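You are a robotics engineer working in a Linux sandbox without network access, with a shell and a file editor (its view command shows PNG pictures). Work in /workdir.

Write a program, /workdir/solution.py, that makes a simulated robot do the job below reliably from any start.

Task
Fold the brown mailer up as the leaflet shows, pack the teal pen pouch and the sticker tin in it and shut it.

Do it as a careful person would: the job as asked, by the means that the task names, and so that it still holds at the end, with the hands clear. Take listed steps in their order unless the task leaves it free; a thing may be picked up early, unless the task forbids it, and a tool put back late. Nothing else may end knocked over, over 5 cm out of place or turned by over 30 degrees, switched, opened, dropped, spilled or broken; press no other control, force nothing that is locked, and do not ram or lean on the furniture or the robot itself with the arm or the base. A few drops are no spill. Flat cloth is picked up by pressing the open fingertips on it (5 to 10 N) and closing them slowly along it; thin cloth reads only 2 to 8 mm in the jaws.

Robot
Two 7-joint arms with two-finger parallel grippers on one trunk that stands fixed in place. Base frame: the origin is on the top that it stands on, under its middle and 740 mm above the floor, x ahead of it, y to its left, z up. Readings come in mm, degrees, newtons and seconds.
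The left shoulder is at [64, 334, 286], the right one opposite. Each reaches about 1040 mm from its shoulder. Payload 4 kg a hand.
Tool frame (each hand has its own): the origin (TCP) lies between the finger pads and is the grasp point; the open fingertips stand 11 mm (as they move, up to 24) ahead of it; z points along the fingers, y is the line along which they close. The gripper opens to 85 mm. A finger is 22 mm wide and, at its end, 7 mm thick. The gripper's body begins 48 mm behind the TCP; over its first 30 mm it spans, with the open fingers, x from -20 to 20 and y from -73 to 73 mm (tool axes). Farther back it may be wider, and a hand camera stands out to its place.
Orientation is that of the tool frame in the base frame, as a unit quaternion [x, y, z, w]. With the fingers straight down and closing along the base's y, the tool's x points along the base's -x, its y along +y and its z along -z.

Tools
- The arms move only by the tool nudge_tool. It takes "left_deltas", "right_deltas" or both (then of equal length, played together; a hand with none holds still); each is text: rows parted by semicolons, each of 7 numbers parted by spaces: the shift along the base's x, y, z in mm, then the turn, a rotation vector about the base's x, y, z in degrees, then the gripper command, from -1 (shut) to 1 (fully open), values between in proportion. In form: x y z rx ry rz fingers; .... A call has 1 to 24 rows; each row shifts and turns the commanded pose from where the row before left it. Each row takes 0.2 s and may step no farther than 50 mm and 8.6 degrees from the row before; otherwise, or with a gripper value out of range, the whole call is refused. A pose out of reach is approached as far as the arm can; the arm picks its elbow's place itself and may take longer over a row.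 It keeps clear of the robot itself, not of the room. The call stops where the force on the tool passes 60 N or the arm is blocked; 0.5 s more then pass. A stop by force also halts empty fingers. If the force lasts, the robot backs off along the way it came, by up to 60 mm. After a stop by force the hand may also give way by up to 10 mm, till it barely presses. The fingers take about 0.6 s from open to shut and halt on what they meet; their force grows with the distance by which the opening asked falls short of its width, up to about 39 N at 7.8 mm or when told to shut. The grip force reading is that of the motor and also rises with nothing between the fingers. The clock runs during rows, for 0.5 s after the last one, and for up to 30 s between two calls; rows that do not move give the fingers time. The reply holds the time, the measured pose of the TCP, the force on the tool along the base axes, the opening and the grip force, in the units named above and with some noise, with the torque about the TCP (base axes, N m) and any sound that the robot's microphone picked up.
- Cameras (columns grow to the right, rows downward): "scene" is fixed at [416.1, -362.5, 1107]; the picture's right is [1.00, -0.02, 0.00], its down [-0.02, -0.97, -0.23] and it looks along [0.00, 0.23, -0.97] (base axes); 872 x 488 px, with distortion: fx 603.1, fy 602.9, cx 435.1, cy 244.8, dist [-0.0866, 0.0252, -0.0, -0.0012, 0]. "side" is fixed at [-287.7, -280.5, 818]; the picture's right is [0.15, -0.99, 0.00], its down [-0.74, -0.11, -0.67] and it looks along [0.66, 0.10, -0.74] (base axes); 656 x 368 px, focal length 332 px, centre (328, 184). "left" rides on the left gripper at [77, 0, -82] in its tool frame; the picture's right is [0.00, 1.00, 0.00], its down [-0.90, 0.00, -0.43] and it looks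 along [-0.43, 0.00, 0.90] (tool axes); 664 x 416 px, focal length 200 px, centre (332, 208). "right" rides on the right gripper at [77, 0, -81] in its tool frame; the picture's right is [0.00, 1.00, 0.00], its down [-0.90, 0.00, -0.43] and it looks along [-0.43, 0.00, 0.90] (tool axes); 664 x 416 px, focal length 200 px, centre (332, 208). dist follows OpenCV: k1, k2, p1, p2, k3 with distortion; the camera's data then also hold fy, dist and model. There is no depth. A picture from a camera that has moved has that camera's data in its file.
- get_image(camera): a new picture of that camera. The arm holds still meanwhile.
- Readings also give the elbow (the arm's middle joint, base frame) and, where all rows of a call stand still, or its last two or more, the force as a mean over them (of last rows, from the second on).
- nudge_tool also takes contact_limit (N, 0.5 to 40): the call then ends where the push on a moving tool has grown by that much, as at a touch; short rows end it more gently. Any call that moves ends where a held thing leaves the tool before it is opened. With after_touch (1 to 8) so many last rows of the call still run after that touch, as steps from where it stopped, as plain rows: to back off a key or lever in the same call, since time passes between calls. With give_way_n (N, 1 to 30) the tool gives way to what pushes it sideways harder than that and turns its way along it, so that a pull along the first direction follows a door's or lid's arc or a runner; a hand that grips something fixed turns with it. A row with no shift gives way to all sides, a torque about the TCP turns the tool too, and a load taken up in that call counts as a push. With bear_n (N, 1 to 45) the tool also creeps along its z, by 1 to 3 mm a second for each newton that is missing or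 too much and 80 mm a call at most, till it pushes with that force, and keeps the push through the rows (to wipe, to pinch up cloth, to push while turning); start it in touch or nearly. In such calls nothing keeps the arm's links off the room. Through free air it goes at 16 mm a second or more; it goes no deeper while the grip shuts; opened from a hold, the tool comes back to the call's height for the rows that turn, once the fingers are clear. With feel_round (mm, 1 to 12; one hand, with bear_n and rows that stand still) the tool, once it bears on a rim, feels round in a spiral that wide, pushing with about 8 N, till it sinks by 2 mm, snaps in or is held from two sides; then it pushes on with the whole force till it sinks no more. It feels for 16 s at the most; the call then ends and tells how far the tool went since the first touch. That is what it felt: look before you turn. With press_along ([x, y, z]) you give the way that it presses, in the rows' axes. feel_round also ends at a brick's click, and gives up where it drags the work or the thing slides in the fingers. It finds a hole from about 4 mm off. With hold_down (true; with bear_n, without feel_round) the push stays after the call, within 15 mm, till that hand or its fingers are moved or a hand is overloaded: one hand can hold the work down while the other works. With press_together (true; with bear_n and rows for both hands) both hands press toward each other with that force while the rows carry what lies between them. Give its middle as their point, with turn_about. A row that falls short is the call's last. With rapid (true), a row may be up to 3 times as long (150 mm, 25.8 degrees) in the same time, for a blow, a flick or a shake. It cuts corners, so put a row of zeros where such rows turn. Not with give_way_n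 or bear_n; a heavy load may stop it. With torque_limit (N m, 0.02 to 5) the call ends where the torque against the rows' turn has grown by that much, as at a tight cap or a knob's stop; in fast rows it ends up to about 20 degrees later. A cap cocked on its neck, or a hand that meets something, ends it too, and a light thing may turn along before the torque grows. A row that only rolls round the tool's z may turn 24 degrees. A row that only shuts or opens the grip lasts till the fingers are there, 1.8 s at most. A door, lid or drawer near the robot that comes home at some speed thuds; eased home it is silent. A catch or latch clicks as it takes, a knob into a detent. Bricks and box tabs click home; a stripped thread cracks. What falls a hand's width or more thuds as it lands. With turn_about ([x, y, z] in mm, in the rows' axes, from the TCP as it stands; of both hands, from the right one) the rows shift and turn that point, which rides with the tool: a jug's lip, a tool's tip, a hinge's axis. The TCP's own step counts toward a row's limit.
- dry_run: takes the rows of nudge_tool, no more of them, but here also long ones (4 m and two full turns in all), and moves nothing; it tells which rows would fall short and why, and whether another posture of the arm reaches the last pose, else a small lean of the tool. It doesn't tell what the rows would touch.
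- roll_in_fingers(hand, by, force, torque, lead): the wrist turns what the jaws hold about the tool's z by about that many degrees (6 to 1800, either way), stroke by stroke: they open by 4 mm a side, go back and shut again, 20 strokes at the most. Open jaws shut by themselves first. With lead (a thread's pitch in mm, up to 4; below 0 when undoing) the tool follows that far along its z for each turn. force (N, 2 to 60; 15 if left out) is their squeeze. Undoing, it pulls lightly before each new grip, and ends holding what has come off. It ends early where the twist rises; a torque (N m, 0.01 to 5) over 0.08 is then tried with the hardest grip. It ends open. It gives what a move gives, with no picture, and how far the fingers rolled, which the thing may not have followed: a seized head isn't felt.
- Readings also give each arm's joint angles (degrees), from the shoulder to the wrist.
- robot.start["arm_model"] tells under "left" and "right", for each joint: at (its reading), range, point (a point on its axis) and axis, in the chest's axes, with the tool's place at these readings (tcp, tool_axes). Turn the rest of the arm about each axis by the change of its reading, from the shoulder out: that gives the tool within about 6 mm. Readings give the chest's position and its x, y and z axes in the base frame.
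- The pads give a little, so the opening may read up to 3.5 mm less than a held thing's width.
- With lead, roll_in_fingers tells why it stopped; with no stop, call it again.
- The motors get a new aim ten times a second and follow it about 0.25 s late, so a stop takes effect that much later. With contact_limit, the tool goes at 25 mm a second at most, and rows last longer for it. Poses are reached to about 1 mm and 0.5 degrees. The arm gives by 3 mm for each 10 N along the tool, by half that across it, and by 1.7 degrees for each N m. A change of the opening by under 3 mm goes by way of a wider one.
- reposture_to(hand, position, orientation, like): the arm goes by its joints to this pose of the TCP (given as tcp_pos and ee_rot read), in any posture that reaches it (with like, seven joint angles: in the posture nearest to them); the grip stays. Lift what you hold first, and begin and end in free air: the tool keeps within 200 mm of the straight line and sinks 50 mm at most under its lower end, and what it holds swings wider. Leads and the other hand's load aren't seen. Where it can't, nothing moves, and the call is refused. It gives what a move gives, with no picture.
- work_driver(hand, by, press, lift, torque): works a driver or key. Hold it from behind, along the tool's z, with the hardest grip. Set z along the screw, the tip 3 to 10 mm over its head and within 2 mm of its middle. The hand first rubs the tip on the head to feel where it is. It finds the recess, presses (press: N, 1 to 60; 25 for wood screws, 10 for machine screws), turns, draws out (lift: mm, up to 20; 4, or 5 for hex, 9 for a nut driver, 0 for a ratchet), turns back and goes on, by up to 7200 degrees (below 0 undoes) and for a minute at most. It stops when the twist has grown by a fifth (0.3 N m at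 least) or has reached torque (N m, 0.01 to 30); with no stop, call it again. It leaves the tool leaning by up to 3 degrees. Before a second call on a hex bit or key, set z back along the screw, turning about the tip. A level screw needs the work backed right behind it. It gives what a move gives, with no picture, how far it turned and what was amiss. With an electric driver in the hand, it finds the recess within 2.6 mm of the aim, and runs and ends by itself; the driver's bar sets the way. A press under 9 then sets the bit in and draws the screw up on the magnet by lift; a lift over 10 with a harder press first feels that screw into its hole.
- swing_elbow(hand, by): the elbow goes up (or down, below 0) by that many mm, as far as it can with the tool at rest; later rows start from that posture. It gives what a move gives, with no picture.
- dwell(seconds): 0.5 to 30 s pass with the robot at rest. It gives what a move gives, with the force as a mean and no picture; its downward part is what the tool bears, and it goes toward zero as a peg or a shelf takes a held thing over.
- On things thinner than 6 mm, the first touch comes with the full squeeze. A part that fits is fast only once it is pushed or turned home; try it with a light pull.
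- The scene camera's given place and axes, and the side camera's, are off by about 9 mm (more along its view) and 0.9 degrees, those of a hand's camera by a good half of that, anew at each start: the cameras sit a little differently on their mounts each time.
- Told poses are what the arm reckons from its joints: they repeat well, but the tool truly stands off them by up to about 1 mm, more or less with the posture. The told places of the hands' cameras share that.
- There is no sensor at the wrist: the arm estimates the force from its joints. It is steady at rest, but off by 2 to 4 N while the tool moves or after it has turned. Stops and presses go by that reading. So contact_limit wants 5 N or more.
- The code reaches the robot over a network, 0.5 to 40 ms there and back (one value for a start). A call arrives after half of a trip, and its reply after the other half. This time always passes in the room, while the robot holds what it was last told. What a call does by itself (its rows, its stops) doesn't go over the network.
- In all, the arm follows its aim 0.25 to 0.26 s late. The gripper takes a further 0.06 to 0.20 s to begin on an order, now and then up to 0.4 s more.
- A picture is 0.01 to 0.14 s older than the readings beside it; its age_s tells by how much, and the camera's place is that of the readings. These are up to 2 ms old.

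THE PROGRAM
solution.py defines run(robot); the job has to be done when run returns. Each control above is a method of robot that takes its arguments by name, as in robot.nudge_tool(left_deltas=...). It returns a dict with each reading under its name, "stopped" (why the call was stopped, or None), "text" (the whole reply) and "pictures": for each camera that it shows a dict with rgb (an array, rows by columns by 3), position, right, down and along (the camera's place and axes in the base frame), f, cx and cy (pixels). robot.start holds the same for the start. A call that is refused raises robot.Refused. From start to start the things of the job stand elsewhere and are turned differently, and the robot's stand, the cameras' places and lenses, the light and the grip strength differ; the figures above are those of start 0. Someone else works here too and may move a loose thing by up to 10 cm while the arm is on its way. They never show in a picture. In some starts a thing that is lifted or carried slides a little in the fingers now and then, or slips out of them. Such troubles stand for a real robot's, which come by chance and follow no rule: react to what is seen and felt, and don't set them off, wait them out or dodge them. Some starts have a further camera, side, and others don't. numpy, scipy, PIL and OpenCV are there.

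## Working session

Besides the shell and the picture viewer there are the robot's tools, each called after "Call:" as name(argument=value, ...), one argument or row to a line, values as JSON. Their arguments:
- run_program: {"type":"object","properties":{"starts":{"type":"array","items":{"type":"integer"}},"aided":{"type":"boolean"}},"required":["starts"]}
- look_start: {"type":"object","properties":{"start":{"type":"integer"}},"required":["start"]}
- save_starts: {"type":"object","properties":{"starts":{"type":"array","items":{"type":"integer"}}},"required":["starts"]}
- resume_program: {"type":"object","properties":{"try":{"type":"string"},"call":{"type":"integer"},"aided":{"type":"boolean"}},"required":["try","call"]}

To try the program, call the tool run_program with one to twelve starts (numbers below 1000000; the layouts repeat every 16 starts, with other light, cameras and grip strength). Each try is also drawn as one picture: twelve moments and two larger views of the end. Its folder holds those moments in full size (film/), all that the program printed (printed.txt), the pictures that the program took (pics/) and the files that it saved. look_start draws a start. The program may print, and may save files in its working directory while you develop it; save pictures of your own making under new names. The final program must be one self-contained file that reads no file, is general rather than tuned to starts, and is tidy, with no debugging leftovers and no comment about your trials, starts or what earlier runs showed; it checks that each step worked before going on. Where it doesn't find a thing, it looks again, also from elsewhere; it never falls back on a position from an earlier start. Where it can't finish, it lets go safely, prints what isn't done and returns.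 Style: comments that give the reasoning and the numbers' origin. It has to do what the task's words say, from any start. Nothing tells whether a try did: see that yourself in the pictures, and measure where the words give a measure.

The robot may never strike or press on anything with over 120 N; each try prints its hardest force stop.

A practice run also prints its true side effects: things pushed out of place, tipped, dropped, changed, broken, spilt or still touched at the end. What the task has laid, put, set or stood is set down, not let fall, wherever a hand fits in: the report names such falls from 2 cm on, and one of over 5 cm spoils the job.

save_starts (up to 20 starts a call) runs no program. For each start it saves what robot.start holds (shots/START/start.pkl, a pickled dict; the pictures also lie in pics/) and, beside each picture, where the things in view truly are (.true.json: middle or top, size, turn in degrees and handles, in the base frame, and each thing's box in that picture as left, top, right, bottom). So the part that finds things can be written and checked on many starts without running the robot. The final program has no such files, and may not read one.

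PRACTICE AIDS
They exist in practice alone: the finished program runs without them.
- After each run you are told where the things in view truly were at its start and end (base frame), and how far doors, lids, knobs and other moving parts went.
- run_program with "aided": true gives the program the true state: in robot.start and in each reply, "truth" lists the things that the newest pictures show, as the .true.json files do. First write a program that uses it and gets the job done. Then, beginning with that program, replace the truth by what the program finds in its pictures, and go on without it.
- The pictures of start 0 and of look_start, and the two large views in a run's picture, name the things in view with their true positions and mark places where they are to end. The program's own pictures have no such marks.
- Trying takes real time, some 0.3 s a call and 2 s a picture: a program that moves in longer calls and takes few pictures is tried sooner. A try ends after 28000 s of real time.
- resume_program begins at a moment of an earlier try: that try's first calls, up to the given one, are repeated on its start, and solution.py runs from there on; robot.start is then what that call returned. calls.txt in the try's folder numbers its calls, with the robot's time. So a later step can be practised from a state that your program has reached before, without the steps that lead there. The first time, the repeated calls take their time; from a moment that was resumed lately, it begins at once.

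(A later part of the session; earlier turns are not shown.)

View /workdir/v/a.png

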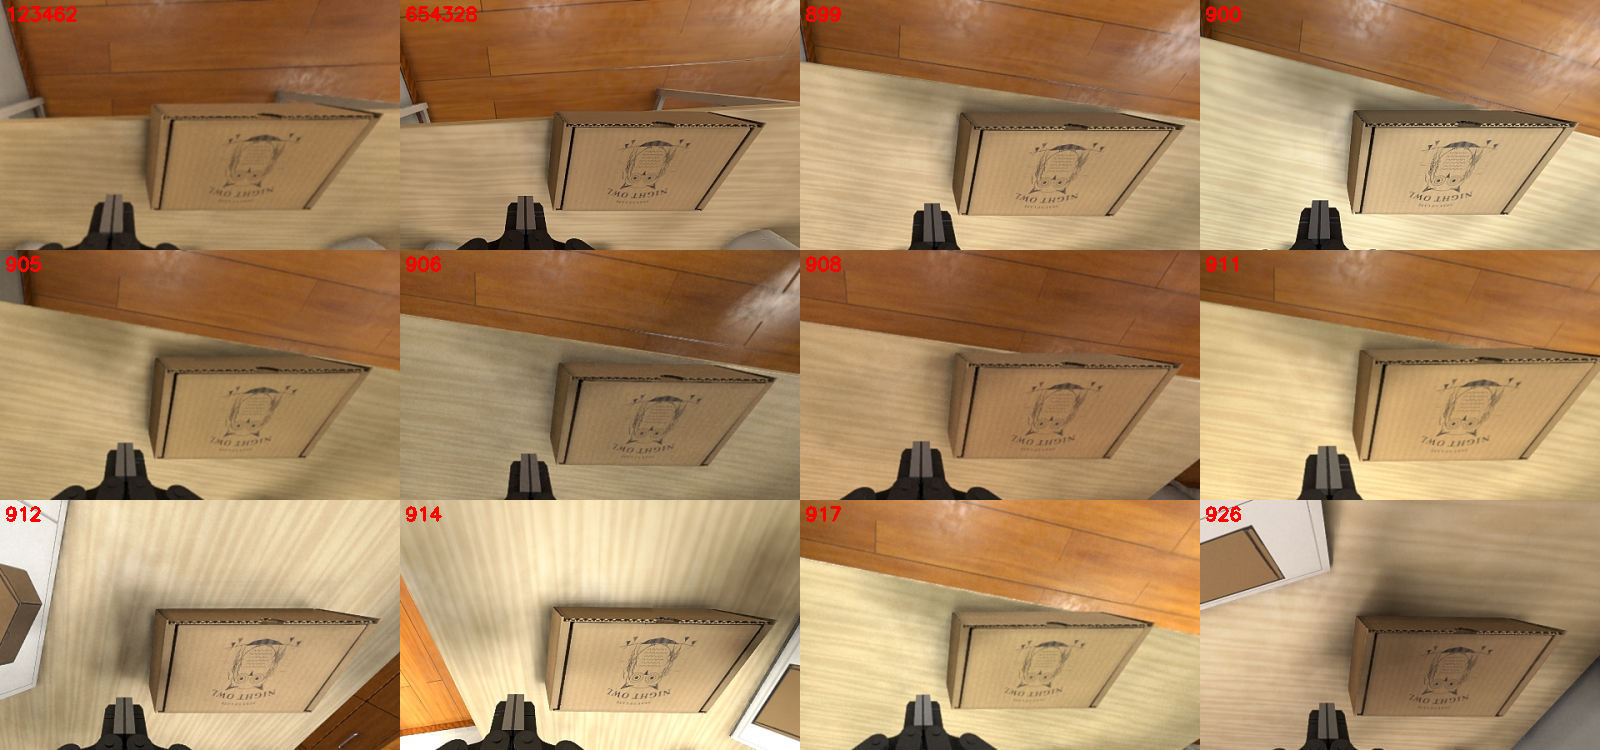

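View /workdir/runs/090_start917/film.png

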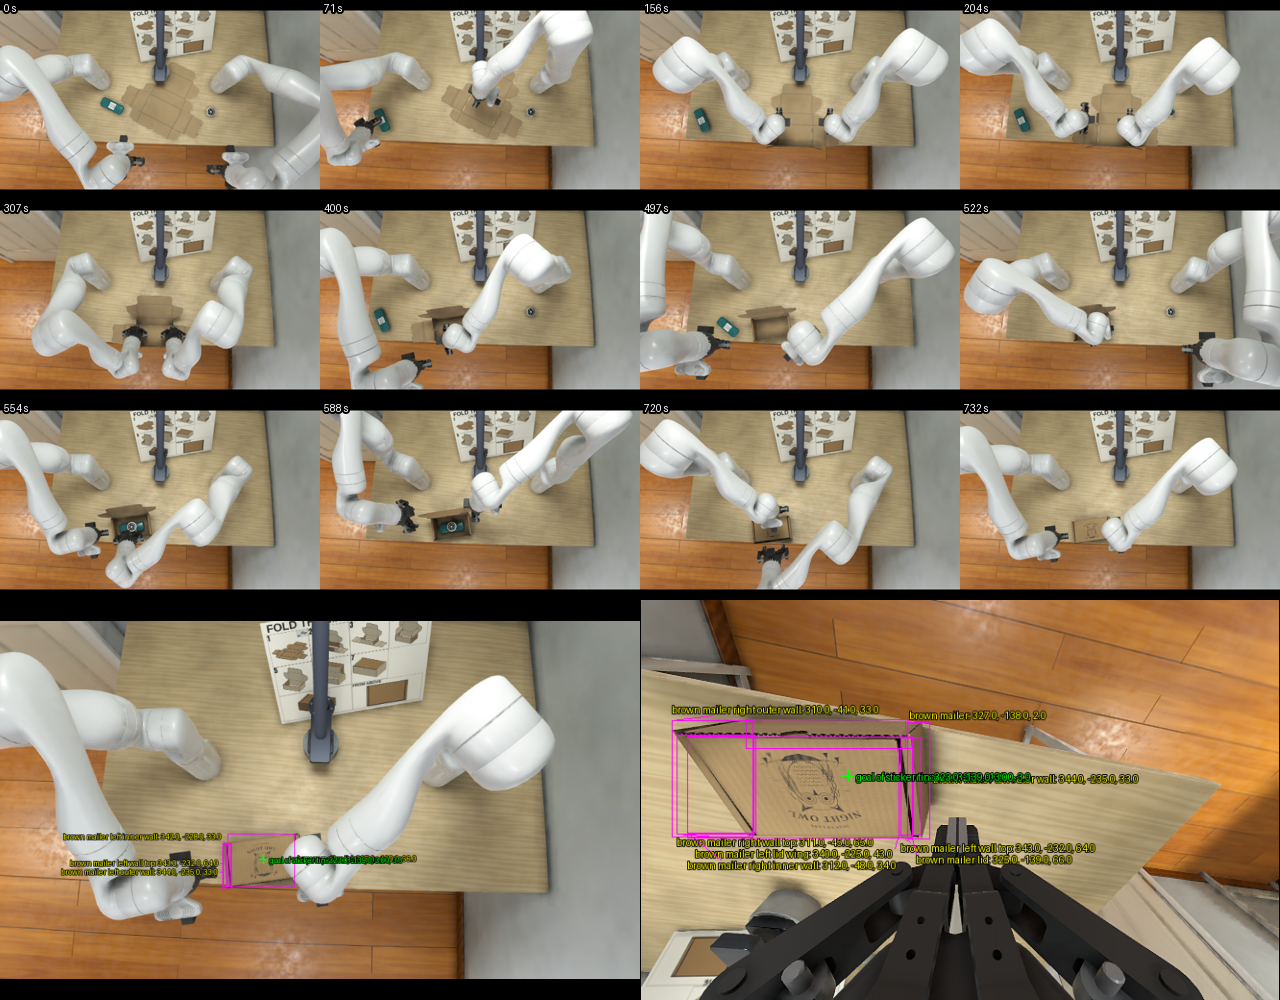

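```bash
cd /workdir && cat pics.py && python3 pics.py 090_start917 349 350 351 377 378 379; ls v
```

```text
"pics.py RUN_startS name... : montage of a run's own pictures"
import sys,cv2,numpy as np
d='runs/'+sys.argv[1]+'/pics/'; ims=[]
import os; C=[l.split()[0] for l in open(d+'../calls.txt') if 'get_image' in l]; F=sorted((f for f in os.listdir(d) if f.endswith('png') and f[:3]!='000'),key=lambda f:int(f.split('_')[0]))
for n in sys.argv[2:]:
    n,*box=n.split(':'); im=cv2.imread(d+F[C.index(n)])
    if box: x,y,w=map(int,box); im=im[y:y+w*5//8,x:x+w]
    im=cv2.resize(im,(560,350),interpolation=cv2.INTER_AREA); cv2.putText(im,n,(5,20),0,.6,(0,0,255),2); ims.append(im)
while len(ims)%3 and len(ims)>3: ims.append(0*ims[0])
cv2.imwrite('v/a.png',np.vstack([np.hstack(ims[i:i+3]) for i in range(0,len(ims),3)]))
a.png
all0.png
all1.png
b.png
m.png
```

```bash
cd /workdir && wc -l solution.py && grep -n -i -E "truth|aided|open\(|pickle|imwrite|np\.save|np\.load|trial|\bstart [0-9]|earlier run|debug|TODO" solution.py; grep -n -E "^(import|from) " solution.py; python3 -m pyflakes solution.py 2>&1 | head; sed -n 1,40p solution.py
```

```text
2233 solution.py
1646:        self.todo = list(STAGES)
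2024:            cost = (self.costs[self.todo[0], self.todo[0].sides[0]] + 3 * squeeze(distance - 200, 150)
2103:                           for side in stage.sides]) for stage in self.todo]
2111:        for stage, cost in zip(self.todo[::-1], costs[::-1]):
2118:        for stage, cost, choice in zip(self.todo, costs, choices):
2221:        while self.todo:
2222:            self.perform(self.todo[0])
2223:            self.todo.pop(0)
2231:        print(f"Stopped: {trouble}. Not done: {', '.join(stage.name for stage in job.todo)}.")
12:import re
13:from collections import namedtuple
14:from contextlib import suppress
15:from functools import partial
16:from itertools import accumulate
18:import cv2
19:import numpy as np
20:from scipy import ndimage
21:from scipy.spatial.transform import Rotation
python3.13: No module named pyflakes
"""Fold a roll-end mailer from its flat blank, pack a pouch and a tin, and shut it.

Card springs back, so every crease is overfolded until it stays near its final angle.
The work is cut into stages. Each is a list of hand moves written in the box's own frame;
a planner picks a place on the table where the stage suits the arms and the room, the box
is moved there, and the hand cameras measure the box's place and creases before and after.

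Units are mm, degrees, newtons and seconds. Box frame: the origin is under the middle of
the floor panel, u runs along the box, v towards the lid, z up. The box is worked with its
lid towards the robot, so side +1 (+u) belongs to the left arm and side -1 to the right.
"""
import re
from collections import namedtuple
from contextlib import suppress
from functools import partial
from itertools import accumulate

import cv2
import numpy as np
from scipy import ndimage
from scipy.spatial.transform import Rotation

# ---------------------------------------------------------------------------- geometry

X, Y, Z = np.eye(3)
SIDES = (1, -1)
ARM = {1: "left", -1: "right"}


class Trouble(Exception):
    """A step did not work; the caller may try it again or give up."""


def vec(*values):
    return np.array(values, float)


def sin(degrees):
    return np.sin(np.radians(degrees))
```

Call:
run_program(
  starts=[1025,1031,1035,1037,2065,2071,2075,2077,3013,3023],
)

```text
start 1025: the program ran to its end; ended at 755 s after 459 calls; force stops 0; side effects: none; picture: runs/091_start1025/film.png
truly, at the start (base frame, mm): brown mailer middle [252.0, -183.0, 2.0], turned 125.0 degrees; teal pen pouch middle [182.0, -568.0, 11.0], turned -44.0 degrees; brown mailer inside top [249.0, -186.0, 3.0], turned 125.0 degrees; sticker tin middle [260.0, 86.0, 9.0], turned 59.0 degrees; brown mailer left front ear middle [392.0, -233.0, 2.0], turned to -0.0 degrees (shut 90.0, open 0.0); brown mailer front wall middle [324.0, -133.0, 2.0], turned to 0.0 degrees (shut 90.0, open 0.0); brown mailer right front ear middle [255.0, -36.0, 2.0], turned to -0.0 degrees (shut 90.0, open 0.0); brown mailer left outer wall middle [326.0, -290.0, 2.0], turned to -0.0 degrees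 (shut 90.0, open 0.0); brown mailer left wall top middle [346.0, -319.0, 2.0], turned to -0.0 degrees (shut 90.0, open 0.0); brown mailer left inner wall middle [366.0, -347.0, 2.0], turned to -0.0 degrees (shut 90.0, open 0.0)
truly, at the end (base frame, mm): brown mailer middle [322.0, -142.0, 2.0], turned 99.0 degrees; teal pen pouch middle [331.0, -143.0, 14.0], turned -170.0 degrees; brown mailer inside top [318.0, -142.0, 3.0], turned 99.0 degrees; sticker tin middle [329.0, -141.0, 34.0], turned -102.0 degrees; brown mailer right wall top middle [308.0, -47.0, 65.0], turned to 89.5 degrees (shut 90.0, open 0.0); brown mailer left wall top middle [336.0, -236.0, 65.0], turned to 90.7 degrees (shut 90.0, open 0.0); brown mailer left lid wing middle [333.0, -228.0, 42.0], turned to 89.0 degrees (shut 90.0, open 0.0); brown mailer right lid wing middle [307.0, -55.0, 42.0], turned to 89.0 degrees (shut 90.0, open 0.0); brown mailer left outer wall middle [337.0, -239.0, 33.0], turned to 89.6 degrees (shut 90.0, open 0.0); brown mailer right outer wall middle [307.0, -44.0, 33.0], turned to 89.6 degrees (shut 90.0, open 0.0); brown mailer left inner wall middle [336.0, -232.0, 33.0], turned to 88.6 degrees (shut 90.0, open 0.0); brown mailer right inner wall middle [308.0, -51.0, 34.0], turned to 89.8 degrees (shut 90.0, open 0.0); brown mailer left front ear middle [367.0, -231.0, 31.0], turned to 89.5 degrees (shut 90.0, open 0.0); brown mailer right front ear middle [338.0, -43.0, 31.0], turned to 89.5 degrees (shut 90.0, open 0.0); brown mailer left back ear middle [305.0, -240.0, 32.0], turned to 89.5 degrees (shut 90.0, open 0.0); brown mailer right back ear middle [276.0, -52.0, 32.0], turned to 89.5 degrees (shut 90.0, open 0.0)
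truly, parts that move: brown mailer left front ear turns from 90 (shut) to 0 (open) degrees: -0 at the start, -27.9 to 150.2 on the way, 89.5 at the end; brown mailer front wall turns from 90 (shut) to 0 (open) degrees: 0 at the start, -0.1 to 146.8 on the way, 91.2 at the end; brown mailer right front ear turns from 90 (shut) to 0 (open) degrees: -0 at the start, -27.9 to 150.6 on the way, 89.5 at the end; brown mailer left outer wall turns from 90 (shut) to 0 (open) degrees: -0 at the start, -0.8 to 90.2 on the way, 89.6 at the end; brown mailer left wall top turns from 90 (shut) to 0 (open) degrees: -0 at the start, -0 to 95.2 on the way, 90.7 at the end; brown mailer left inner wall turns from 90 (shut) to 0 (open) degrees: -0 at the start, -0 to 101.2 on the way, 88.6 at the end; brown mailer left back ear turns from 90 (shut) to 0 (open) degrees: 0 at the start, 0 to 170.3 on the way, 89.5 at the end; brown mailer right inner wall turns from 90 (shut) to 0 (open) degrees: 0 at the start, 0 to 108.5 on the way, 89.8 at the end

start 1031: the program ran to its end; ended at 859 s after 507 calls; force stops 0; side effects: none; picture: runs/091_start1031/film.png
truly, at the start (base frame, mm): brown mailer middle [186.0, 14.0, 2.0], turned 86.0 degrees; teal pen pouch middle [8.0, -208.0, 11.0], turned 74.0 degrees; brown mailer inside top [182.0, 14.0, 3.0], turned 86.0 degrees; sticker tin middle [226.0, 371.0, 9.0], turned -145.0 degrees; brown mailer front wall middle [274.0, 8.0, 2.0], turned to 0.0 degrees (shut 90.0, open 0.0); brown mailer left front ear middle [264.0, -112.0, 2.0], turned to -0.0 degrees (shut 90.0, open 0.0); brown mailer right front ear middle [282.0, 127.0, 2.0], turned to -0.0 degrees (shut 90.0, open 0.0); brown mailer left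 outer wall middle [177.0, -116.0, 2.0], turned to -0.0 degrees (shut 90.0, open 0.0); brown mailer left wall top middle [174.0, -150.0, 2.0], turned to 0.0 degrees (shut 90.0, open 0.0); brown mailer right outer wall middle [196.0, 144.0, 2.0], turned to -0.0 degrees (shut 90.0, open 0.0); brown mailer left inner wall middle [171.0, -184.0, 2.0], turned to 0.0 degrees (shut 90.0, open 0.0); brown mailer right wall top middle [199.0, 179.0, 2.0], turned to 0.0 degrees (shut 90.0, open 0.0); brown mailer back wall middle [98.0, 21.0, 2.0], turned to -0.0 degrees (shut 90.0, open 0.0); brown mailer right inner wall middle [201.0, 213.0, 2.0], turned to 0.0 degrees (shut 90.0, open 0.0); brown mailer left back ear middle [91.0, -99.0, 2.0], turned to 0.0 degrees (shut 90.0, open 0.0); brown mailer right back ear middle [109.0, 140.0, 2.0], turned to 0.0 degrees (shut 90.0, open 0.0)
truly, at the end (base frame, mm): brown mailer middle [306.0, -1.0, 2.0], turned 87.0 degrees; teal pen pouch middle [314.0, -5.0, 14.0], turned -4.0 degrees; brown mailer inside top [302.0, -1.0, 3.0], turned 87.0 degrees; sticker tin middle [317.0, -2.0, 34.0], turned -59.0 degrees; brown mailer right wall top middle [311.0, 94.0, 64.0], turned to 92.4 degrees (shut 90.0, open 0.0); brown mailer left wall top middle [302.0, -96.0, 64.0], turned to 91.3 degrees (shut 90.0, open 0.0); brown mailer right lid wing middle [309.0, 87.0, 42.0], turned to 88.9 degrees (shut 90.0, open 0.0); brown mailer left lid wing middle [301.0, -88.0, 42.0], turned to 88.9 degrees (shut 90.0, open 0.0); brown mailer right outer wall middle [311.0, 98.0, 33.0], turned to 89.6 degrees (shut 90.0, open 0.0); brown mailer left outer wall middle [302.0, -99.0, 33.0], turned to 89.6 degrees (shut 90.0, open 0.0); brown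 mailer right inner wall middle [311.0, 90.0, 33.0], turned to 86.9 degrees (shut 90.0, open 0.0); brown mailer left inner wall middle [302.0, -92.0, 33.0], turned to 88.0 degrees (shut 90.0, open 0.0); brown mailer right front ear middle [341.0, 93.0, 31.0], turned to 89.5 degrees (shut 90.0, open 0.0); brown mailer left front ear middle [333.0, -97.0, 31.0], turned to 89.5 degrees (shut 90.0, open 0.0); brown mailer right back ear middle [279.0, 96.0, 32.0], turned to 89.5 degrees (shut 90.0, open 0.0); brown mailer left back ear middle [270.0, -94.0, 32.0], turned to 89.5 degrees (shut 90.0, open 0.0)
truly, parts that move: brown mailer front wall turns from 90 (shut) to 0 (open) degrees: 0 at the start, 0 to 149.7 on the way, 91.2 at the end; brown mailer left front ear turns from 90 (shut) to 0 (open) degrees: -0 at the start, -39.9 to 149.1 on the way, 89.5 at the end; brown mailer right front ear turns from 90 (shut) to 0 (open) degrees: -0 at the start, -39.9 to 150.4 on the way, 89.5 at the end; brown mailer left outer wall turns from 90 (shut) to 0 (open) degrees: -0 at the start, -0 to 90.4 on the way, 89.6 at the end; brown mailer left wall top turns from 90 (shut) to 0 (open) degrees: 0 at the start, 0 to 94.9 on the way, 91.3 at the end; brown mailer right outer wall turns from 90 (shut) to 0 (open) degrees: -0 at the start, -0 to 90.4 on the way, 89.6 at the end; brown mailer left inner wall turns from 90 (shut) to 0 (open) degrees: 0 at the start, 0 to 110 on the way, 88 at the end; brown mailer right wall top turns from 90 (shut) to 0 (open) degrees: 0 at the start, 0 to 99.1 on the way, 92.4 at the end

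start 1035: the program ran to its end; ended at 677 s after 415 calls; force stops 0; side effects: none; picture: runs/091_start1035/film.png
truly, at the start (base frame, mm): brown mailer middle [254.0, -154.0, 2.0], turned 115.0 degrees; teal pen pouch middle [228.0, -517.0, 11.0], turned -48.0 degrees; brown mailer inside top [250.0, -155.0, 3.0], turned 115.0 degrees; sticker tin middle [145.0, 171.0, 9.0], turned 133.0 degrees; brown mailer front wall middle [333.0, -117.0, 2.0], turned to 0.0 degrees (shut 90.0, open 0.0); brown mailer right front ear middle [282.0, -8.0, 2.0], turned to -0.0 degrees (shut 90.0, open 0.0); brown mailer left front ear middle [382.0, -226.0, 2.0], turned to -0.0 degrees (shut 90.0, open 0.0); brown mailer left inner wall middle [337.0, -334.0, 2.0], turned to 0.0 degrees (shut 90.0, open 0.0); brown mailer left wall top middle [323.0, -303.0, 2.0], turned to 0.0 degrees (shut 90.0, open 0.0)
truly, at the end (base frame, mm): brown mailer middle [332.0, -162.0, 2.0], turned 103.0 degrees; teal pen pouch middle [339.0, -164.0, 14.0], turned 13.0 degrees; brown mailer inside top [328.0, -163.0, 3.0], turned 103.0 degrees; sticker tin middle [343.0, -159.0, 34.0], turned -123.0 degrees; brown mailer left wall top middle [353.0, -255.0, 64.0], turned to 91.5 degrees (shut 90.0, open 0.0); brown mailer right wall top middle [311.0, -69.0, 65.0], turned to 90.1 degrees (shut 90.0, open 0.0); brown mailer left lid wing middle [350.0, -248.0, 42.0], turned to 88.9 degrees (shut 90.0, open 0.0); brown mailer right lid wing middle [311.0, -77.0, 42.0], turned to 89.0 degrees (shut 90.0, open 0.0); brown mailer left outer wall middle [354.0, -258.0, 33.0], turned to 89.6 degrees (shut 90.0, open 0.0); brown mailer right outer wall middle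 [310.0, -66.0, 33.0], turned to 89.6 degrees (shut 90.0, open 0.0); brown mailer left inner wall middle [352.0, -251.0, 33.0], turned to 87.8 degrees (shut 90.0, open 0.0); brown mailer right inner wall middle [312.0, -73.0, 34.0], turned to 89.2 degrees (shut 90.0, open 0.0); brown mailer left front ear middle [383.0, -248.0, 31.0], turned to 89.5 degrees (shut 90.0, open 0.0); brown mailer right front ear middle [341.0, -62.0, 31.0], turned to 89.5 degrees (shut 90.0, open 0.0); brown mailer left back ear middle [322.0, -262.0, 32.0], turned to 89.5 degrees (shut 90.0, open 0.0); brown mailer right back ear middle [280.0, -76.0, 32.0], turned to 89.5 degrees (shut 90.0, open 0.0)
truly, parts that move: brown mailer front wall turns from 90 (shut) to 0 (open) degrees: 0 at the start, -0.2 to 146.9 on the way, 91.2 at the end; brown mailer right front ear turns from 90 (shut) to 0 (open) degrees: -0 at the start, -27.9 to 150.9 on the way, 89.5 at the end; brown mailer left front ear turns from 90 (shut) to 0 (open) degrees: -0 at the start, -27.9 to 149.6 on the way, 89.5 at the end; brown mailer left inner wall turns from 90 (shut) to 0 (open) degrees: 0 at the start, 0 to 109.4 on the way, 87.8 at the end; brown mailer left wall top turns from 90 (shut) to 0 (open) degrees: 0 at the start, 0 to 93.6 on the way, 91.5 at the end; brown mailer left outer wall turns from 90 (shut) to 0 (open) degrees: -0 at the start, -0 to 90.1 on the way, 89.6 at the end; brown mailer left back ear turns from 90 (shut) to 0 (open) degrees: 0 at the start, 0 to 170.1 on the way, 89.5 at the end; brown mailer back wall turns from 90 (shut) to 0 (open) degrees: -0 at the start, -0 to 89.2 on the way, 89.2 at the end

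start 1037: the program ran to its end; ended at 746 s after 449 calls; force stops 0; side effects: none; picture: runs/091_start1037/film.png
truly, at the start (base frame, mm): brown mailer middle [232.0, -146.0, 2.0], turned 102.0 degrees; teal pen pouch middle [177.0, -606.0, 11.0], turned -32.0 degrees; brown mailer inside top [228.0, -147.0, 3.0], turned 102.0 degrees; sticker tin middle [120.0, 110.0, 9.0], turned 75.0 degrees; brown mailer front wall middle [318.0, -128.0, 2.0], turned to 0.0 degrees (shut 90.0, open 0.0); brown mailer right front ear middle [292.0, -11.0, 2.0], turned to -0.0 degrees (shut 90.0, open 0.0); brown mailer left front ear middle [342.0, -246.0, 2.0], turned to -0.0 degrees (shut 90.0, open 0.0); brown mailer right outer wall middle [205.0, -19.0, 2.0], turned to -0.0 degrees (shut 90.0, open 0.0); brown mailer left outer wall middle [259.0, -274.0, 2.0], turned to -0.0 degrees (shut 90.0, open 0.0); brown mailer right wall top middle [198.0, 15.0, 2.0], turned to 0.0 degrees (shut 90.0, open 0.0); brown mailer left wall top middle [266.0, -308.0, 2.0], turned to 0.0 degrees (shut 90.0, open 0.0); brown mailer right inner wall middle [190.0, 48.0, 2.0], turned to 0.0 degrees (shut 90.0, open 0.0)
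truly, at the end (base frame, mm): brown mailer middle [322.0, -139.0, 2.0], turned 98.0 degrees; teal pen pouch middle [330.0, -141.0, 14.0], turned -173.0 degrees; brown mailer inside top [318.0, -140.0, 3.0], turned 98.0 degrees; sticker tin middle [328.0, -140.0, 34.0], turned 142.0 degrees; brown mailer left wall top middle [334.0, -234.0, 64.0], turned to 91.6 degrees (shut 90.0, open 0.0); brown mailer right wall top middle [309.0, -45.0, 65.0], turned to 90.8 degrees (shut 90.0, open 0.0); brown mailer left lid wing middle [332.0, -226.0, 42.0], turned to 88.9 degrees (shut 90.0, open 0.0); brown mailer right lid wing middle [309.0, -53.0, 42.0], turned to 88.9 degrees (shut 90.0, open 0.0); brown mailer left outer wall middle [335.0, -237.0, 33.0], turned to 89.6 degrees (shut 90.0, open 0.0); brown mailer right outer wall middle [309.0, -42.0, 33.0], turned to 89.6 degrees (shut 90.0, open 0.0); brown mailer left inner wall middle [334.0, -230.0, 33.0], turned to 87.8 degrees (shut 90.0, open 0.0); brown mailer right inner wall middle [310.0, -49.0, 33.0], turned to 88.6 degrees (shut 90.0, open 0.0); brown mailer left front ear middle [365.0, -230.0, 31.0], turned to 89.5 degrees (shut 90.0, open 0.0); brown mailer right front ear middle [340.0, -41.0, 31.0], turned to 89.5 degrees (shut 90.0, open 0.0); brown mailer left back ear middle [303.0, -238.0, 32.0], turned to 89.5 degrees (shut 90.0, open 0.0); brown mailer right back ear middle [278.0, -49.0, 32.0], turned to 89.5 degrees (shut 90.0, open 0.0)
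truly, parts that move: brown mailer front wall turns from 90 (shut) to 0 (open) degrees: 0 at the start, 0 to 147 on the way, 91.2 at the end; brown mailer right front ear turns from 90 (shut) to 0 (open) degrees: -0 at the start, -27.9 to 150.1 on the way, 89.5 at the end; brown mailer left front ear turns from 90 (shut) to 0 (open) degrees: -0 at the start, -27.9 to 150.1 on the way, 89.5 at the end; brown mailer right outer wall turns from 90 (shut) to 0 (open) degrees: -0 at the start, -0 to 90.4 on the way, 89.6 at the end; brown mailer left outer wall turns from 90 (shut) to 0 (open) degrees: -0 at the start, -0.2 to 90.3 on the way, 89.6 at the end; brown mailer right wall top turns from 90 (shut) to 0 (open) degrees: 0 at the start, 0 to 99.2 on the way, 90.8 at the end; brown mailer left wall top turns from 90 (shut) to 0 (open) degrees: 0 at the start, 0 to 94.1 on the way, 91.6 at the end; brown mailer right inner wall turns from 90 (shut) to 0 (open) degrees: 0 at the start, 0 to 108.7 on the way, 88.6 at the end

start 2065: the program ran to its end; ended at 761 s after 452 calls; force stops 0; side effects: none; picture: runs/091_start2065/film.png
truly, at the start (base frame, mm): brown mailer middle [252.0, -183.0, 2.0], turned 125.0 degrees; teal pen pouch middle [182.0, -568.0, 11.0], turned -44.0 degrees; brown mailer inside top [249.0, -186.0, 3.0], turned 125.0 degrees; sticker tin middle [260.0, 86.0, 9.0], turned 59.0 degrees; brown mailer front wall middle [324.0, -133.0, 2.0], turned to 0.0 degrees (shut 90.0, open 0.0); brown mailer left front ear middle [392.0, -233.0, 2.0], turned to -0.0 degrees (shut 90.0, open 0.0); brown mailer right front ear middle [255.0, -35.0, 2.0], turned to -0.0 degrees (shut 90.0, open 0.0)
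truly, at the end (base frame, mm): brown mailer middle [321.0, -142.0, 2.0], turned 98.0 degrees; teal pen pouch middle [331.0, -142.0, 14.0], turned -170.0 degrees; brown mailer inside top [317.0, -142.0, 3.0], turned 98.0 degrees; sticker tin middle [330.0, -139.0, 34.0], turned -74.0 degrees; brown mailer left wall top middle [334.0, -236.0, 64.0], turned to 91.8 degrees (shut 90.0, open 0.0); brown mailer right wall top middle [307.0, -48.0, 65.0], turned to 90.5 degrees (shut 90.0, open 0.0); brown mailer left lid wing middle [332.0, -229.0, 42.0], turned to 88.9 degrees (shut 90.0, open 0.0); brown mailer right lid wing middle [307.0, -56.0, 42.0], turned to 88.9 degrees (shut 90.0, open 0.0); brown mailer left outer wall middle [335.0, -239.0, 33.0], turned to 89.6 degrees (shut 90.0, open 0.0); brown mailer right outer wall middle [307.0, -44.0, 33.0], turned to 89.6 degrees (shut 90.0, open 0.0); brown mailer left inner wall middle [334.0, -232.0, 33.0], turned to 87.5 degrees (shut 90.0, open 0.0); brown mailer right inner wall middle [308.0, -51.0, 34.0], turned to 88.8 degrees (shut 90.0, open 0.0); brown mailer left front ear middle [365.0, -232.0, 31.0], turned to 89.5 degrees (shut 90.0, open 0.0); brown mailer right front ear middle [338.0, -43.0, 31.0], turned to 89.5 degrees (shut 90.0, open 0.0); brown mailer right back ear middle [276.0, -52.0, 32.0], turned to 89.5 degrees (shut 90.0, open 0.0); brown mailer left back ear middle [303.0, -241.0, 32.0], turned to 89.5 degrees (shut 90.0, open 0.0)
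truly, parts that move: brown mailer front wall turns from 90 (shut) to 0 (open) degrees: 0 at the start, 0 to 147 on the way, 91.2 at the end; brown mailer left front ear turns from 90 (shut) to 0 (open) degrees: -0 at the start, -27.9 to 149.7 on the way, 89.5 at the end; brown mailer right front ear turns from 90 (shut) to 0 (open) degrees: -0 at the start, -27.9 to 149.3 on the way, 89.5 at the end; brown mailer left outer wall turns from 90 (shut) to 0 (open) degrees: -0 at the start, -0 to 90.4 on the way, 89.6 at the end; brown mailer left wall top turns from 90 (shut) to 0 (open) degrees: -0 at the start, -0 to 93.6 on the way, 91.8 at the end; brown mailer left inner wall turns from 90 (shut) to 0 (open) degrees: -0 at the start, -0 to 109 on the way, 87.5 at the end; brown mailer left back ear turns from 90 (shut) to 0 (open) degrees: 0 at the start, 0 to 169.8 on the way, 89.5 at the end; brown mailer back wall turns from 90 (shut) to 0 (open) degrees: -0 at the start, -0 to 89.1 on the way, 89.1 at the end

start 2071: the program ran to its end; ended at 847 s after 501 calls; force stops 0; side effects: none; picture: runs/091_start2071/film.png
truly, at the start (base frame, mm): brown mailer middle [186.0, 14.0, 2.0], turned 86.0 degrees; teal pen pouch middle [8.0, -208.0, 11.0], turned 74.0 degrees; brown mailer inside top [182.0, 14.0, 3.0], turned 86.0 degrees; sticker tin middle [226.0, 372.0, 9.0], turned -145.0 degrees; brown mailer left front ear middle [264.0, -112.0, 2.0], turned to -0.0 degrees (shut 90.0, open 0.0); brown mailer front wall middle [274.0, 8.0, 2.0], turned to 0.0 degrees (shut 90.0, open 0.0); brown mailer right inner wall middle [201.0, 213.0, 2.0], turned to 0.0 degrees (shut 90.0, open 0.0); brown mailer right front ear middle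 [282.0, 127.0, 2.0], turned to -0.0 degrees (shut 90.0, open 0.0); brown mailer right wall top middle [199.0, 179.0, 2.0], turned to 0.0 degrees (shut 90.0, open 0.0); brown mailer left outer wall middle [177.0, -115.0, 2.0], turned to -0.0 degrees (shut 90.0, open 0.0); brown mailer left wall top middle [174.0, -150.0, 2.0], turned to 0.0 degrees (shut 90.0, open 0.0); brown mailer left inner wall middle [171.0, -184.0, 2.0], turned to 0.0 degrees (shut 90.0, open 0.0); brown mailer right outer wall middle [196.0, 144.0, 2.0], turned to -0.0 degrees (shut 90.0, open 0.0)
truly, at the end (base frame, mm): brown mailer middle [305.0, -2.0, 2.0], turned 87.0 degrees; teal pen pouch middle [315.0, -6.0, 14.0], turned -4.0 degrees; brown mailer inside top [301.0, -2.0, 3.0], turned 87.0 degrees; sticker tin middle [313.0, -2.0, 34.0], turned -78.0 degrees; brown mailer left wall top middle [300.0, -97.0, 65.0], turned to 90.8 degrees (shut 90.0, open 0.0); brown mailer right wall top middle [310.0, 93.0, 64.0], turned to 92.3 degrees (shut 90.0, open 0.0); brown mailer left lid wing middle [298.0, -89.0, 42.0], turned to 88.9 degrees (shut 90.0, open 0.0); brown mailer right lid wing middle [307.0, 85.0, 42.0], turned to 88.9 degrees (shut 90.0, open 0.0); brown mailer left outer wall middle [299.0, -101.0, 33.0], turned to 89.6 degrees (shut 90.0, open 0.0); brown mailer right outer wall middle [310.0, 96.0, 33.0], turned to 89.6 degrees (shut 90.0, open 0.0); brown mailer left inner wall middle [300.0, -93.0, 33.0], turned to 88.5 degrees (shut 90.0, open 0.0); brown mailer right inner wall middle [309.0, 89.0, 33.0], turned to 87.0 degrees (shut 90.0, open 0.0); brown mailer left front ear middle [330.0, -99.0, 31.0], turned to 89.5 degrees (shut 90.0, open 0.0); brown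 mailer right front ear middle [340.0, 91.0, 31.0], turned to 89.5 degrees (shut 90.0, open 0.0); brown mailer left back ear middle [268.0, -95.0, 32.0], turned to 89.5 degrees (shut 90.0, open 0.0); brown mailer right back ear middle [278.0, 95.0, 32.0], turned to 89.5 degrees (shut 90.0, open 0.0)
truly, parts that move: brown mailer left front ear turns from 90 (shut) to 0 (open) degrees: -0 at the start, -43.6 to 150.1 on the way, 89.5 at the end; brown mailer front wall turns from 90 (shut) to 0 (open) degrees: 0 at the start, 0 to 150.7 on the way, 91.2 at the end; brown mailer right inner wall turns from 90 (shut) to 0 (open) degrees: 0 at the start, 0 to 109.9 on the way, 87 at the end; brown mailer right front ear turns from 90 (shut) to 0 (open) degrees: -0 at the start, -43.6 to 149.9 on the way, 89.5 at the end; brown mailer right wall top turns from 90 (shut) to 0 (open) degrees: 0 at the start, 0 to 99.3 on the way, 92.3 at the end; brown mailer left outer wall turns from 90 (shut) to 0 (open) degrees: -0 at the start, -0 to 90.4 on the way, 89.6 at the end; brown mailer left wall top turns from 90 (shut) to 0 (open) degrees: 0 at the start, 0 to 94.9 on the way, 90.8 at the end; brown mailer left inner wall turns from 90 (shut) to 0 (open) degrees: 0 at the start, 0 to 109.8 on the way, 88.5 at the end

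start 2075: the program ran to its end; ended at 687 s after 415 calls; force stops 0; side effects: none; picture: runs/091_start2075/film.png
truly, at the start (base frame, mm): brown mailer middle [254.0, -154.0, 2.0], turned 115.0 degrees; teal pen pouch middle [228.0, -517.0, 11.0], turned -48.0 degrees; brown mailer inside top [250.0, -155.0, 3.0], turned 115.0 degrees; sticker tin middle [145.0, 171.0, 9.0], turned 133.0 degrees; brown mailer front wall middle [333.0, -117.0, 2.0], turned to 0.0 degrees (shut 90.0, open 0.0); brown mailer right front ear middle [282.0, -8.0, 2.0], turned to -0.0 degrees (shut 90.0, open 0.0); brown mailer right outer wall middle [199.0, -36.0, 2.0], turned to -0.0 degrees (shut 90.0, open 0.0); brown mailer left front ear middle [382.0, -226.0, 2.0], turned to -0.0 degrees (shut 90.0, open 0.0); brown mailer right wall top middle [184.0, -4.0, 2.0], turned to 0.0 degrees (shut 90.0, open 0.0); brown mailer right inner wall middle [170.0, 27.0, 2.0], turned to 0.0 degrees (shut 90.0, open 0.0); brown mailer left outer wall middle [308.0, -272.0, 2.0], turned to -0.0 degrees (shut 90.0, open 0.0); brown mailer back wall middle [173.0, -191.0, 2.0], turned to -0.0 degrees (shut 90.0, open 0.0); brown mailer right back ear middle [125.0, -81.0, 2.0], turned to 0.0 degrees (shut 90.0, open 0.0); brown mailer left wall top middle [323.0, -303.0, 2.0], turned to 0.0 degrees (shut 90.0, open 0.0); brown mailer left inner wall middle [337.0, -334.0, 2.0], turned to 0.0 degrees (shut 90.0, open 0.0); brown mailer left back ear middle [225.0, -299.0, 2.0], turned to 0.0 degrees (shut 90.0, open 0.0)
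truly, at the end (base frame, mm): brown mailer middle [320.0, -140.0, 2.0], turned 97.0 degrees; teal pen pouch middle [328.0, -139.0, 14.0], turned 8.0 degrees; brown mailer inside top [316.0, -141.0, 3.0], turned 97.0 degrees; sticker tin middle [330.0, -136.0, 34.0], turned -130.0 degrees; brown mailer right wall top middle [309.0, -46.0, 65.0], turned to 88.6 degrees (shut 90.0, open 0.0); brown mailer left wall top middle [331.0, -235.0, 65.0], turned to 89.5 degrees (shut 90.0, open 0.0); brown mailer right lid wing middle [308.0, -54.0, 42.0], turned to 88.9 degrees (shut 90.0, open 0.0); brown mailer left lid wing middle [329.0, -227.0, 42.0], turned to 88.9 degrees (shut 90.0, open 0.0); brown mailer right outer wall middle [309.0, -42.0, 33.0], turned to 89.6 degrees (shut 90.0, open 0.0); brown mailer left outer wall middle [332.0, -238.0, 33.0], turned to 89.6 degrees (shut 90.0, open 0.0); brown mailer right inner wall middle [310.0, -50.0, 34.0], turned to 90.7 degrees (shut 90.0, open 0.0); brown mailer left inner wall middle [331.0, -231.0, 34.0], turned to 89.8 degrees (shut 90.0, open 0.0); brown mailer right front ear middle [340.0, -42.0, 31.0], turned to 89.5 degrees (shut 90.0, open 0.0); brown mailer left front ear middle [362.0, -231.0, 31.0], turned to 89.5 degrees (shut 90.0, open 0.0); brown mailer right back ear middle [278.0, -50.0, 32.0], turned to 89.5 degrees (shut 90.0, open 0.0); brown mailer left back ear middle [300.0, -239.0, 32.0], turned to 89.5 degrees (shut 90.0, open 0.0)
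truly, parts that move: brown mailer front wall turns from 90 (shut) to 0 (open) degrees: 0 at the start, 0 to 149.6 on the way, 91.2 at the end; brown mailer right front ear turns from 90 (shut) to 0 (open) degrees: -0 at the start, -39.3 to 149.4 on the way, 89.5 at the end; brown mailer right outer wall turns from 90 (shut) to 0 (open) degrees: -0 at the start, -0 to 90.4 on the way, 89.6 at the end; brown mailer left front ear turns from 90 (shut) to 0 (open) degrees: -0 at the start, -39.3 to 150.5 on the way, 89.5 at the end; brown mailer right wall top turns from 90 (shut) to 0 (open) degrees: 0 at the start, 0 to 99.5 on the way, 88.6 at the end; brown mailer right inner wall turns from 90 (shut) to 0 (open) degrees: 0 at the start, 0 to 99.3 on the way, 90.7 at the end; brown mailer left outer wall turns from 90 (shut) to 0 (open) degrees: -0 at the start, -0 to 90.1 on the way, 89.6 at the end; brown mailer back wall turns from 90 (shut) to 0 (open) degrees: -0 at the start, -0 to 89.1 on the way, 89.1 at the end

start 2077: the program ran to its end; ended at 735 s after 450 calls; force stops 0; side effects: none; picture: runs/091_start2077/film.png
truly, at the start (base frame, mm): brown mailer middle [232.0, -146.0, 2.0], turned 102.0 degrees; teal pen pouch middle [177.0, -606.0, 11.0], turned -32.0 degrees; brown mailer inside top [228.0, -147.0, 3.0], turned 102.0 degrees; sticker tin middle [120.0, 110.0, 9.0], turned 75.0 degrees; brown mailer front wall middle [318.0, -128.0, 2.0], turned to 0.0 degrees (shut 90.0, open 0.0); brown mailer right front ear middle [292.0, -11.0, 2.0], turned to -0.0 degrees (shut 90.0, open 0.0); brown mailer left front ear middle [342.0, -246.0, 2.0], turned to -0.0 degrees (shut 90.0, open 0.0)
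truly, at the end (base frame, mm): brown mailer middle [321.0, -140.0, 2.0], turned 98.0 degrees; teal pen pouch middle [325.0, -142.0, 14.0], turned -170.0 degrees; brown mailer inside top [317.0, -140.0, 3.0], turned 98.0 degrees; sticker tin middle [323.0, -141.0, 34.0], turned 178.0 degrees; brown mailer left wall top middle [335.0, -234.0, 65.0], turned to 89.6 degrees (shut 90.0, open 0.0); brown mailer right wall top middle [307.0, -46.0, 65.0], turned to 89.1 degrees (shut 90.0, open 0.0); brown mailer left lid wing middle [332.0, -227.0, 42.0], turned to 89.0 degrees (shut 90.0, open 0.0); brown mailer right lid wing middle [306.0, -54.0, 42.0], turned to 89.0 degrees (shut 90.0, open 0.0); brown mailer right outer wall middle [306.0, -42.0, 33.0], turned to 89.6 degrees (shut 90.0, open 0.0); brown mailer left outer wall middle [335.0, -237.0, 33.0], turned to 89.6 degrees (shut 90.0, open 0.0); brown mailer right inner wall middle [307.0, -49.0, 34.0], turned to 90.2 degrees (shut 90.0, open 0.0); brown mailer left inner wall middle [334.0, -230.0, 34.0], turned to 89.8 degrees (shut 90.0, open 0.0); brown mailer left front ear middle [365.0, -229.0, 31.0], turned to 89.5 degrees (shut 90.0, open 0.0); brown mailer right front ear middle [337.0, -41.0, 31.0], turned to 89.5 degrees (shut 90.0, open 0.0); brown mailer right back ear middle [275.0, -50.0, 32.0], turned to 89.5 degrees (shut 90.0, open 0.0); brown mailer left back ear middle [303.0, -239.0, 32.0], turned to 89.5 degrees (shut 90.0, open 0.0)
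truly, parts that move: brown mailer front wall turns from 90 (shut) to 0 (open) degrees: 0 at the start, 0 to 149.4 on the way, 91.2 at the end; brown mailer right front ear turns from 90 (shut) to 0 (open) degrees: -0 at the start, -38.7 to 149.6 on the way, 89.5 at the end; brown mailer left front ear turns from 90 (shut) to 0 (open) degrees: -0 at the start, -38.7 to 149.9 on the way, 89.5 at the end; brown mailer left outer wall turns from 90 (shut) to 0 (open) degrees: -0 at the start, -0 to 90.4 on the way, 89.6 at the end; brown mailer left wall top turns from 90 (shut) to 0 (open) degrees: 0 at the start, 0 to 93.7 on the way, 89.6 at the end; brown mailer left inner wall turns from 90 (shut) to 0 (open) degrees: 0 at the start, 0 to 110.5 on the way, 89.8 at the end; brown mailer right inner wall turns from 90 (shut) to 0 (open) degrees: 0 at the start, 0 to 109 on the way, 90.2 at the end; brown mailer right wall top turns from 90 (shut) to 0 (open) degrees: 0 at the start, 0 to 99.4 on the way, 89.1 at the end

start 3013: the program ran to its end; ended at 725 s after 442 calls; force stops 0; side effects: none; picture: runs/091_start3013/film.png
truly, at the start (base frame, mm): brown mailer middle [215.0, 11.0, 2.0], turned 65.0 degrees; teal pen pouch middle [196.0, -263.0, 11.0], turned 156.0 degrees; brown mailer inside top [211.0, 13.0, 3.0], turned 65.0 degrees; sticker tin middle [214.0, 285.0, 9.0], turned -171.0 degrees; brown mailer left front ear middle [242.0, -134.0, 2.0], turned to -0.0 degrees (shut 90.0, open 0.0); brown mailer front wall middle [294.0, -26.0, 2.0], turned to 0.0 degrees (shut 90.0, open 0.0); brown mailer right inner wall middle [299.0, 192.0, 2.0], turned to 0.0 degrees (shut 90.0, open 0.0); brown mailer right wall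 top middle [284.0, 161.0, 2.0], turned to 0.0 degrees (shut 90.0, open 0.0); brown mailer right front ear middle [344.0, 83.0, 2.0], turned to -0.0 degrees (shut 90.0, open 0.0); brown mailer right outer wall middle [270.0, 129.0, 2.0], turned to -0.0 degrees (shut 90.0, open 0.0); brown mailer left outer wall middle [160.0, -107.0, 2.0], turned to -0.0 degrees (shut 90.0, open 0.0); brown mailer right back ear middle [187.0, 157.0, 2.0], turned to 0.0 degrees (shut 90.0, open 0.0); brown mailer left wall top middle [145.0, -138.0, 2.0], turned to 0.0 degrees (shut 90.0, open 0.0); brown mailer left inner wall middle [130.0, -169.0, 2.0], turned to 0.0 degrees (shut 90.0, open 0.0); brown mailer right lid wing middle [103.0, 185.0, 2.0], turned to 0.0 degrees (shut 90.0, open 0.0); brown mailer back wall middle [135.0, 48.0, 2.0], turned to -0.0 degrees (shut 90.0, open 0.0)
truly, at the end (base frame, mm): brown mailer middle [313.0, -118.0, 2.0], turned 97.0 degrees; teal pen pouch middle [316.0, -119.0, 14.0], turned -173.0 degrees; brown mailer inside top [309.0, -118.0, 3.0], turned 97.0 degrees; sticker tin middle [320.0, -116.0, 34.0], turned -152.0 degrees; brown mailer right wall top middle [302.0, -23.0, 64.0], turned to 91.1 degrees (shut 90.0, open 0.0); brown mailer left wall top middle [324.0, -213.0, 64.0], turned to 92.1 degrees (shut 90.0, open 0.0); brown mailer left lid wing middle [321.0, -205.0, 42.0], turned to 89.0 degrees (shut 90.0, open 0.0); brown mailer right lid wing middle [301.0, -31.0, 42.0], turned to 89.0 degrees (shut 90.0, open 0.0); brown mailer left outer wall middle [324.0, -216.0, 33.0], turned to 89.6 degrees (shut 90.0, open 0.0); brown mailer right outer wall middle [302.0, -20.0, 33.0], turned to 89.6 degrees (shut 90.0, open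 0.0); brown mailer right inner wall middle [303.0, -27.0, 33.0], turned to 88.2 degrees (shut 90.0, open 0.0); brown mailer left inner wall middle [323.0, -209.0, 33.0], turned to 87.3 degrees (shut 90.0, open 0.0); brown mailer left front ear middle [354.0, -209.0, 31.0], turned to 89.5 degrees (shut 90.0, open 0.0); brown mailer right front ear middle [333.0, -20.0, 31.0], turned to 89.5 degrees (shut 90.0, open 0.0); brown mailer right back ear middle [270.0, -27.0, 32.0], turned to 89.5 degrees (shut 90.0, open 0.0); brown mailer left back ear middle [292.0, -216.0, 32.0], turned to 89.5 degrees (shut 90.0, open 0.0)
truly, parts that move: brown mailer left front ear turns from 90 (shut) to 0 (open) degrees: -0 at the start, -37.9 to 149.5 on the way, 89.5 at the end; brown mailer front wall turns from 90 (shut) to 0 (open) degrees: 0 at the start, 0 to 149.3 on the way, 91.2 at the end; brown mailer right inner wall turns from 90 (shut) to 0 (open) degrees: 0 at the start, 0 to 99.5 on the way, 88.2 at the end; brown mailer right wall top turns from 90 (shut) to 0 (open) degrees: 0 at the start, 0 to 99.6 on the way, 91.1 at the end; brown mailer right front ear turns from 90 (shut) to 0 (open) degrees: -0 at the start, -37.9 to 150 on the way, 89.5 at the end; brown mailer right outer wall turns from 90 (shut) to 0 (open) degrees: -0 at the start, -0 to 90.4 on the way, 89.6 at the end; brown mailer left outer wall turns from 90 (shut) to 0 (open) degrees: -0 at the start, -0 to 90.4 on the way, 89.6 at the end; brown mailer right back ear turns from 90 (shut) to 0 (open) degrees: 0 at the start, 0 to 169.9 on the way, 89.5 at the end

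start 3023: the program ran to its end; ended at 793 s after 483 calls; force stops 0; side effects: none; picture: runs/091_start3023/film.png
truly, at the start (base frame, mm): brown mailer middle [253.0, 16.0, 2.0], turned 121.0 degrees; teal pen pouch middle [186.0, -298.0, 11.0], turned 10.0 degrees; brown mailer inside top [250.0, 13.0, 3.0], turned 121.0 degrees; sticker tin middle [270.0, 236.0, 9.0], turned 99.0 degrees; brown mailer left inner wall middle [356.0, -155.0, 2.0], turned to 0.0 degrees (shut 90.0, open 0.0); brown mailer left wall top middle [338.0, -126.0, 2.0], turned to 0.0 degrees (shut 90.0, open 0.0); brown mailer left front ear middle [389.0, -42.0, 2.0], turned to -0.0 degrees (shut 90.0, open 0.0); brown mailer left outer wall middle [320.0, -96.0, 2.0], turned to -0.0 degrees (shut 90.0, open 0.0); brown mailer front wall middle [328.0, 61.0, 2.0], turned to 0.0 degrees (shut 90.0, open 0.0); brown mailer right front ear middle [265.0, 163.0, 2.0], turned to -0.0 degrees (shut 90.0, open 0.0); brown mailer left back ear middle [241.0, -132.0, 2.0], turned to 0.0 degrees (shut 90.0, open 0.0); brown mailer right outer wall middle [186.0, 127.0, 2.0], turned to -0.0 degrees (shut 90.0, open 0.0); brown mailer right wall top middle [168.0, 157.0, 2.0], turned to 0.0 degrees (shut 90.0, open 0.0); brown mailer left lid wing middle [160.0, -169.0, 2.0], turned to 0.0 degrees (shut 90.0, open 0.0); brown mailer right inner wall middle [150.0, 186.0, 2.0], turned to 0.0 degrees (shut 90.0, open 0.0); brown mailer back wall middle [178.0, -30.0, 2.0], turned to -0.0 degrees (shut 90.0, open 0.0)
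truly, at the end (base frame, mm): brown mailer middle [337.0, -163.0, 2.0], turned 102.0 degrees; teal pen pouch middle [341.0, -166.0, 14.0], turned -169.0 degrees; brown mailer inside top [333.0, -164.0, 3.0], turned 102.0 degrees; sticker tin middle [343.0, -164.0, 34.0], turned -57.0 degrees; brown mailer right wall top middle [317.0, -70.0, 65.0], turned to 88.6 degrees (shut 90.0, open 0.0); brown mailer left wall top middle [358.0, -256.0, 65.0], turned to 90.5 degrees (shut 90.0, open 0.0); brown mailer right lid wing middle [317.0, -78.0, 42.0], turned to 89.0 degrees (shut 90.0, open 0.0); brown mailer left lid wing middle [354.0, -249.0, 42.0], turned to 89.0 degrees (shut 90.0, open 0.0); brown mailer right outer wall middle [316.0, -67.0, 33.0], turned to 89.6 degrees (shut 90.0, open 0.0); brown mailer left outer wall middle [358.0, -259.0, 33.0], turned to 89.6 degrees (shut 90.0, open 0.0); brown mailer right inner wall middle [318.0, -74.0, 34.0], turned to 90.7 degrees (shut 90.0, open 0.0); brown mailer left inner wall middle [357.0, -252.0, 34.0], turned to 88.9 degrees (shut 90.0, open 0.0); brown mailer right front ear middle [347.0, -64.0, 31.0], turned to 89.5 degrees (shut 90.0, open 0.0); brown mailer left front ear middle [388.0, -249.0, 31.0], turned to 89.5 degrees (shut 90.0, open 0.0); brown mailer right back ear middle [286.0, -77.0, 32.0], turned to 89.5 degrees (shut 90.0, open 0.0); brown mailer left back ear middle [327.0, -263.0, 32.0], turned to 89.5 degrees (shut 90.0, open 0.0)
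truly, parts that move: brown mailer left inner wall turns from 90 (shut) to 0 (open) degrees: 0 at the start, 0 to 99.5 on the way, 88.9 at the end; brown mailer left wall top turns from 90 (shut) to 0 (open) degrees: 0 at the start, 0 to 99.5 on the way, 90.5 at the end; brown mailer left front ear turns from 90 (shut) to 0 (open) degrees: -0 at the start, -41.9 to 150.1 on the way, 89.5 at the end; brown mailer left outer wall turns from 90 (shut) to 0 (open) degrees: -0 at the start, -0.1 to 90.4 on the way, 89.6 at the end; brown mailer front wall turns from 90 (shut) to 0 (open) degrees: 0 at the start, 0 to 150.2 on the way, 91.2 at the end; brown mailer right front ear turns from 90 (shut) to 0 (open) degrees: -0 at the start, -41.9 to 149.4 on the way, 89.5 at the end; brown mailer left back ear turns from 90 (shut) to 0 (open) degrees: 0 at the start, 0 to 170.3 on the way, 89.5 at the end; brown mailer right outer wall turns from 90 (shut) to 0 (open) degrees: -0 at the start, -0 to 90.5 on the way, 89.6 at the end
```

```bash
cd /workdir && cmp solution.py final_089.txt && echo same; for d in runs/090_start* runs/091_start*; do echo "$d: $(cat $d/printed.txt | tr '\n' '|')"; done; cat ends.py; python3 ends.py 091
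```

```text
same
runs/090_start123462: 
runs/090_start654328: 
runs/090_start899: 
runs/090_start900: 
runs/090_start905: 
runs/090_start906: 
runs/090_start908: 
runs/090_start911: shut the lid: the box is not where it was|
runs/090_start912: 
runs/090_start914: 
runs/090_start917: pen pouch: it slipped out of the fingers|
runs/090_start926: 
runs/091_start1025: 
runs/091_start1031: 
runs/091_start1035: 
runs/091_start1037: 
runs/091_start2065: 
runs/091_start2071: 
runs/091_start2075: 
runs/091_start2077: 
runs/091_start3013: 
runs/091_start3023: 
import sys,glob,cv2,numpy as np,os
ims=[]
for d in sorted(glob.glob('runs/%s_*'%sys.argv[1])):
    F=sorted((f for f in os.listdir(d+'/pics') if f.endswith('png')),key=lambda f:int(f.split('_')[0]))
    im=cv2.imread(d+'/pics/'+F[-2])[:300,184:]; im=cv2.resize(im,(400,250),interpolation=cv2.INTER_AREA); cv2.putText(im,d.split('start')[1],(5,20),0,.6,(0,0,255),2); ims.append(im)
while len(ims)%4: ims.append(0*ims[0])
cv2.imwrite('v/a.png',np.vstack([np.hstack(ims[i:i+4]) for i in range(0,len(ims),4)]))
```

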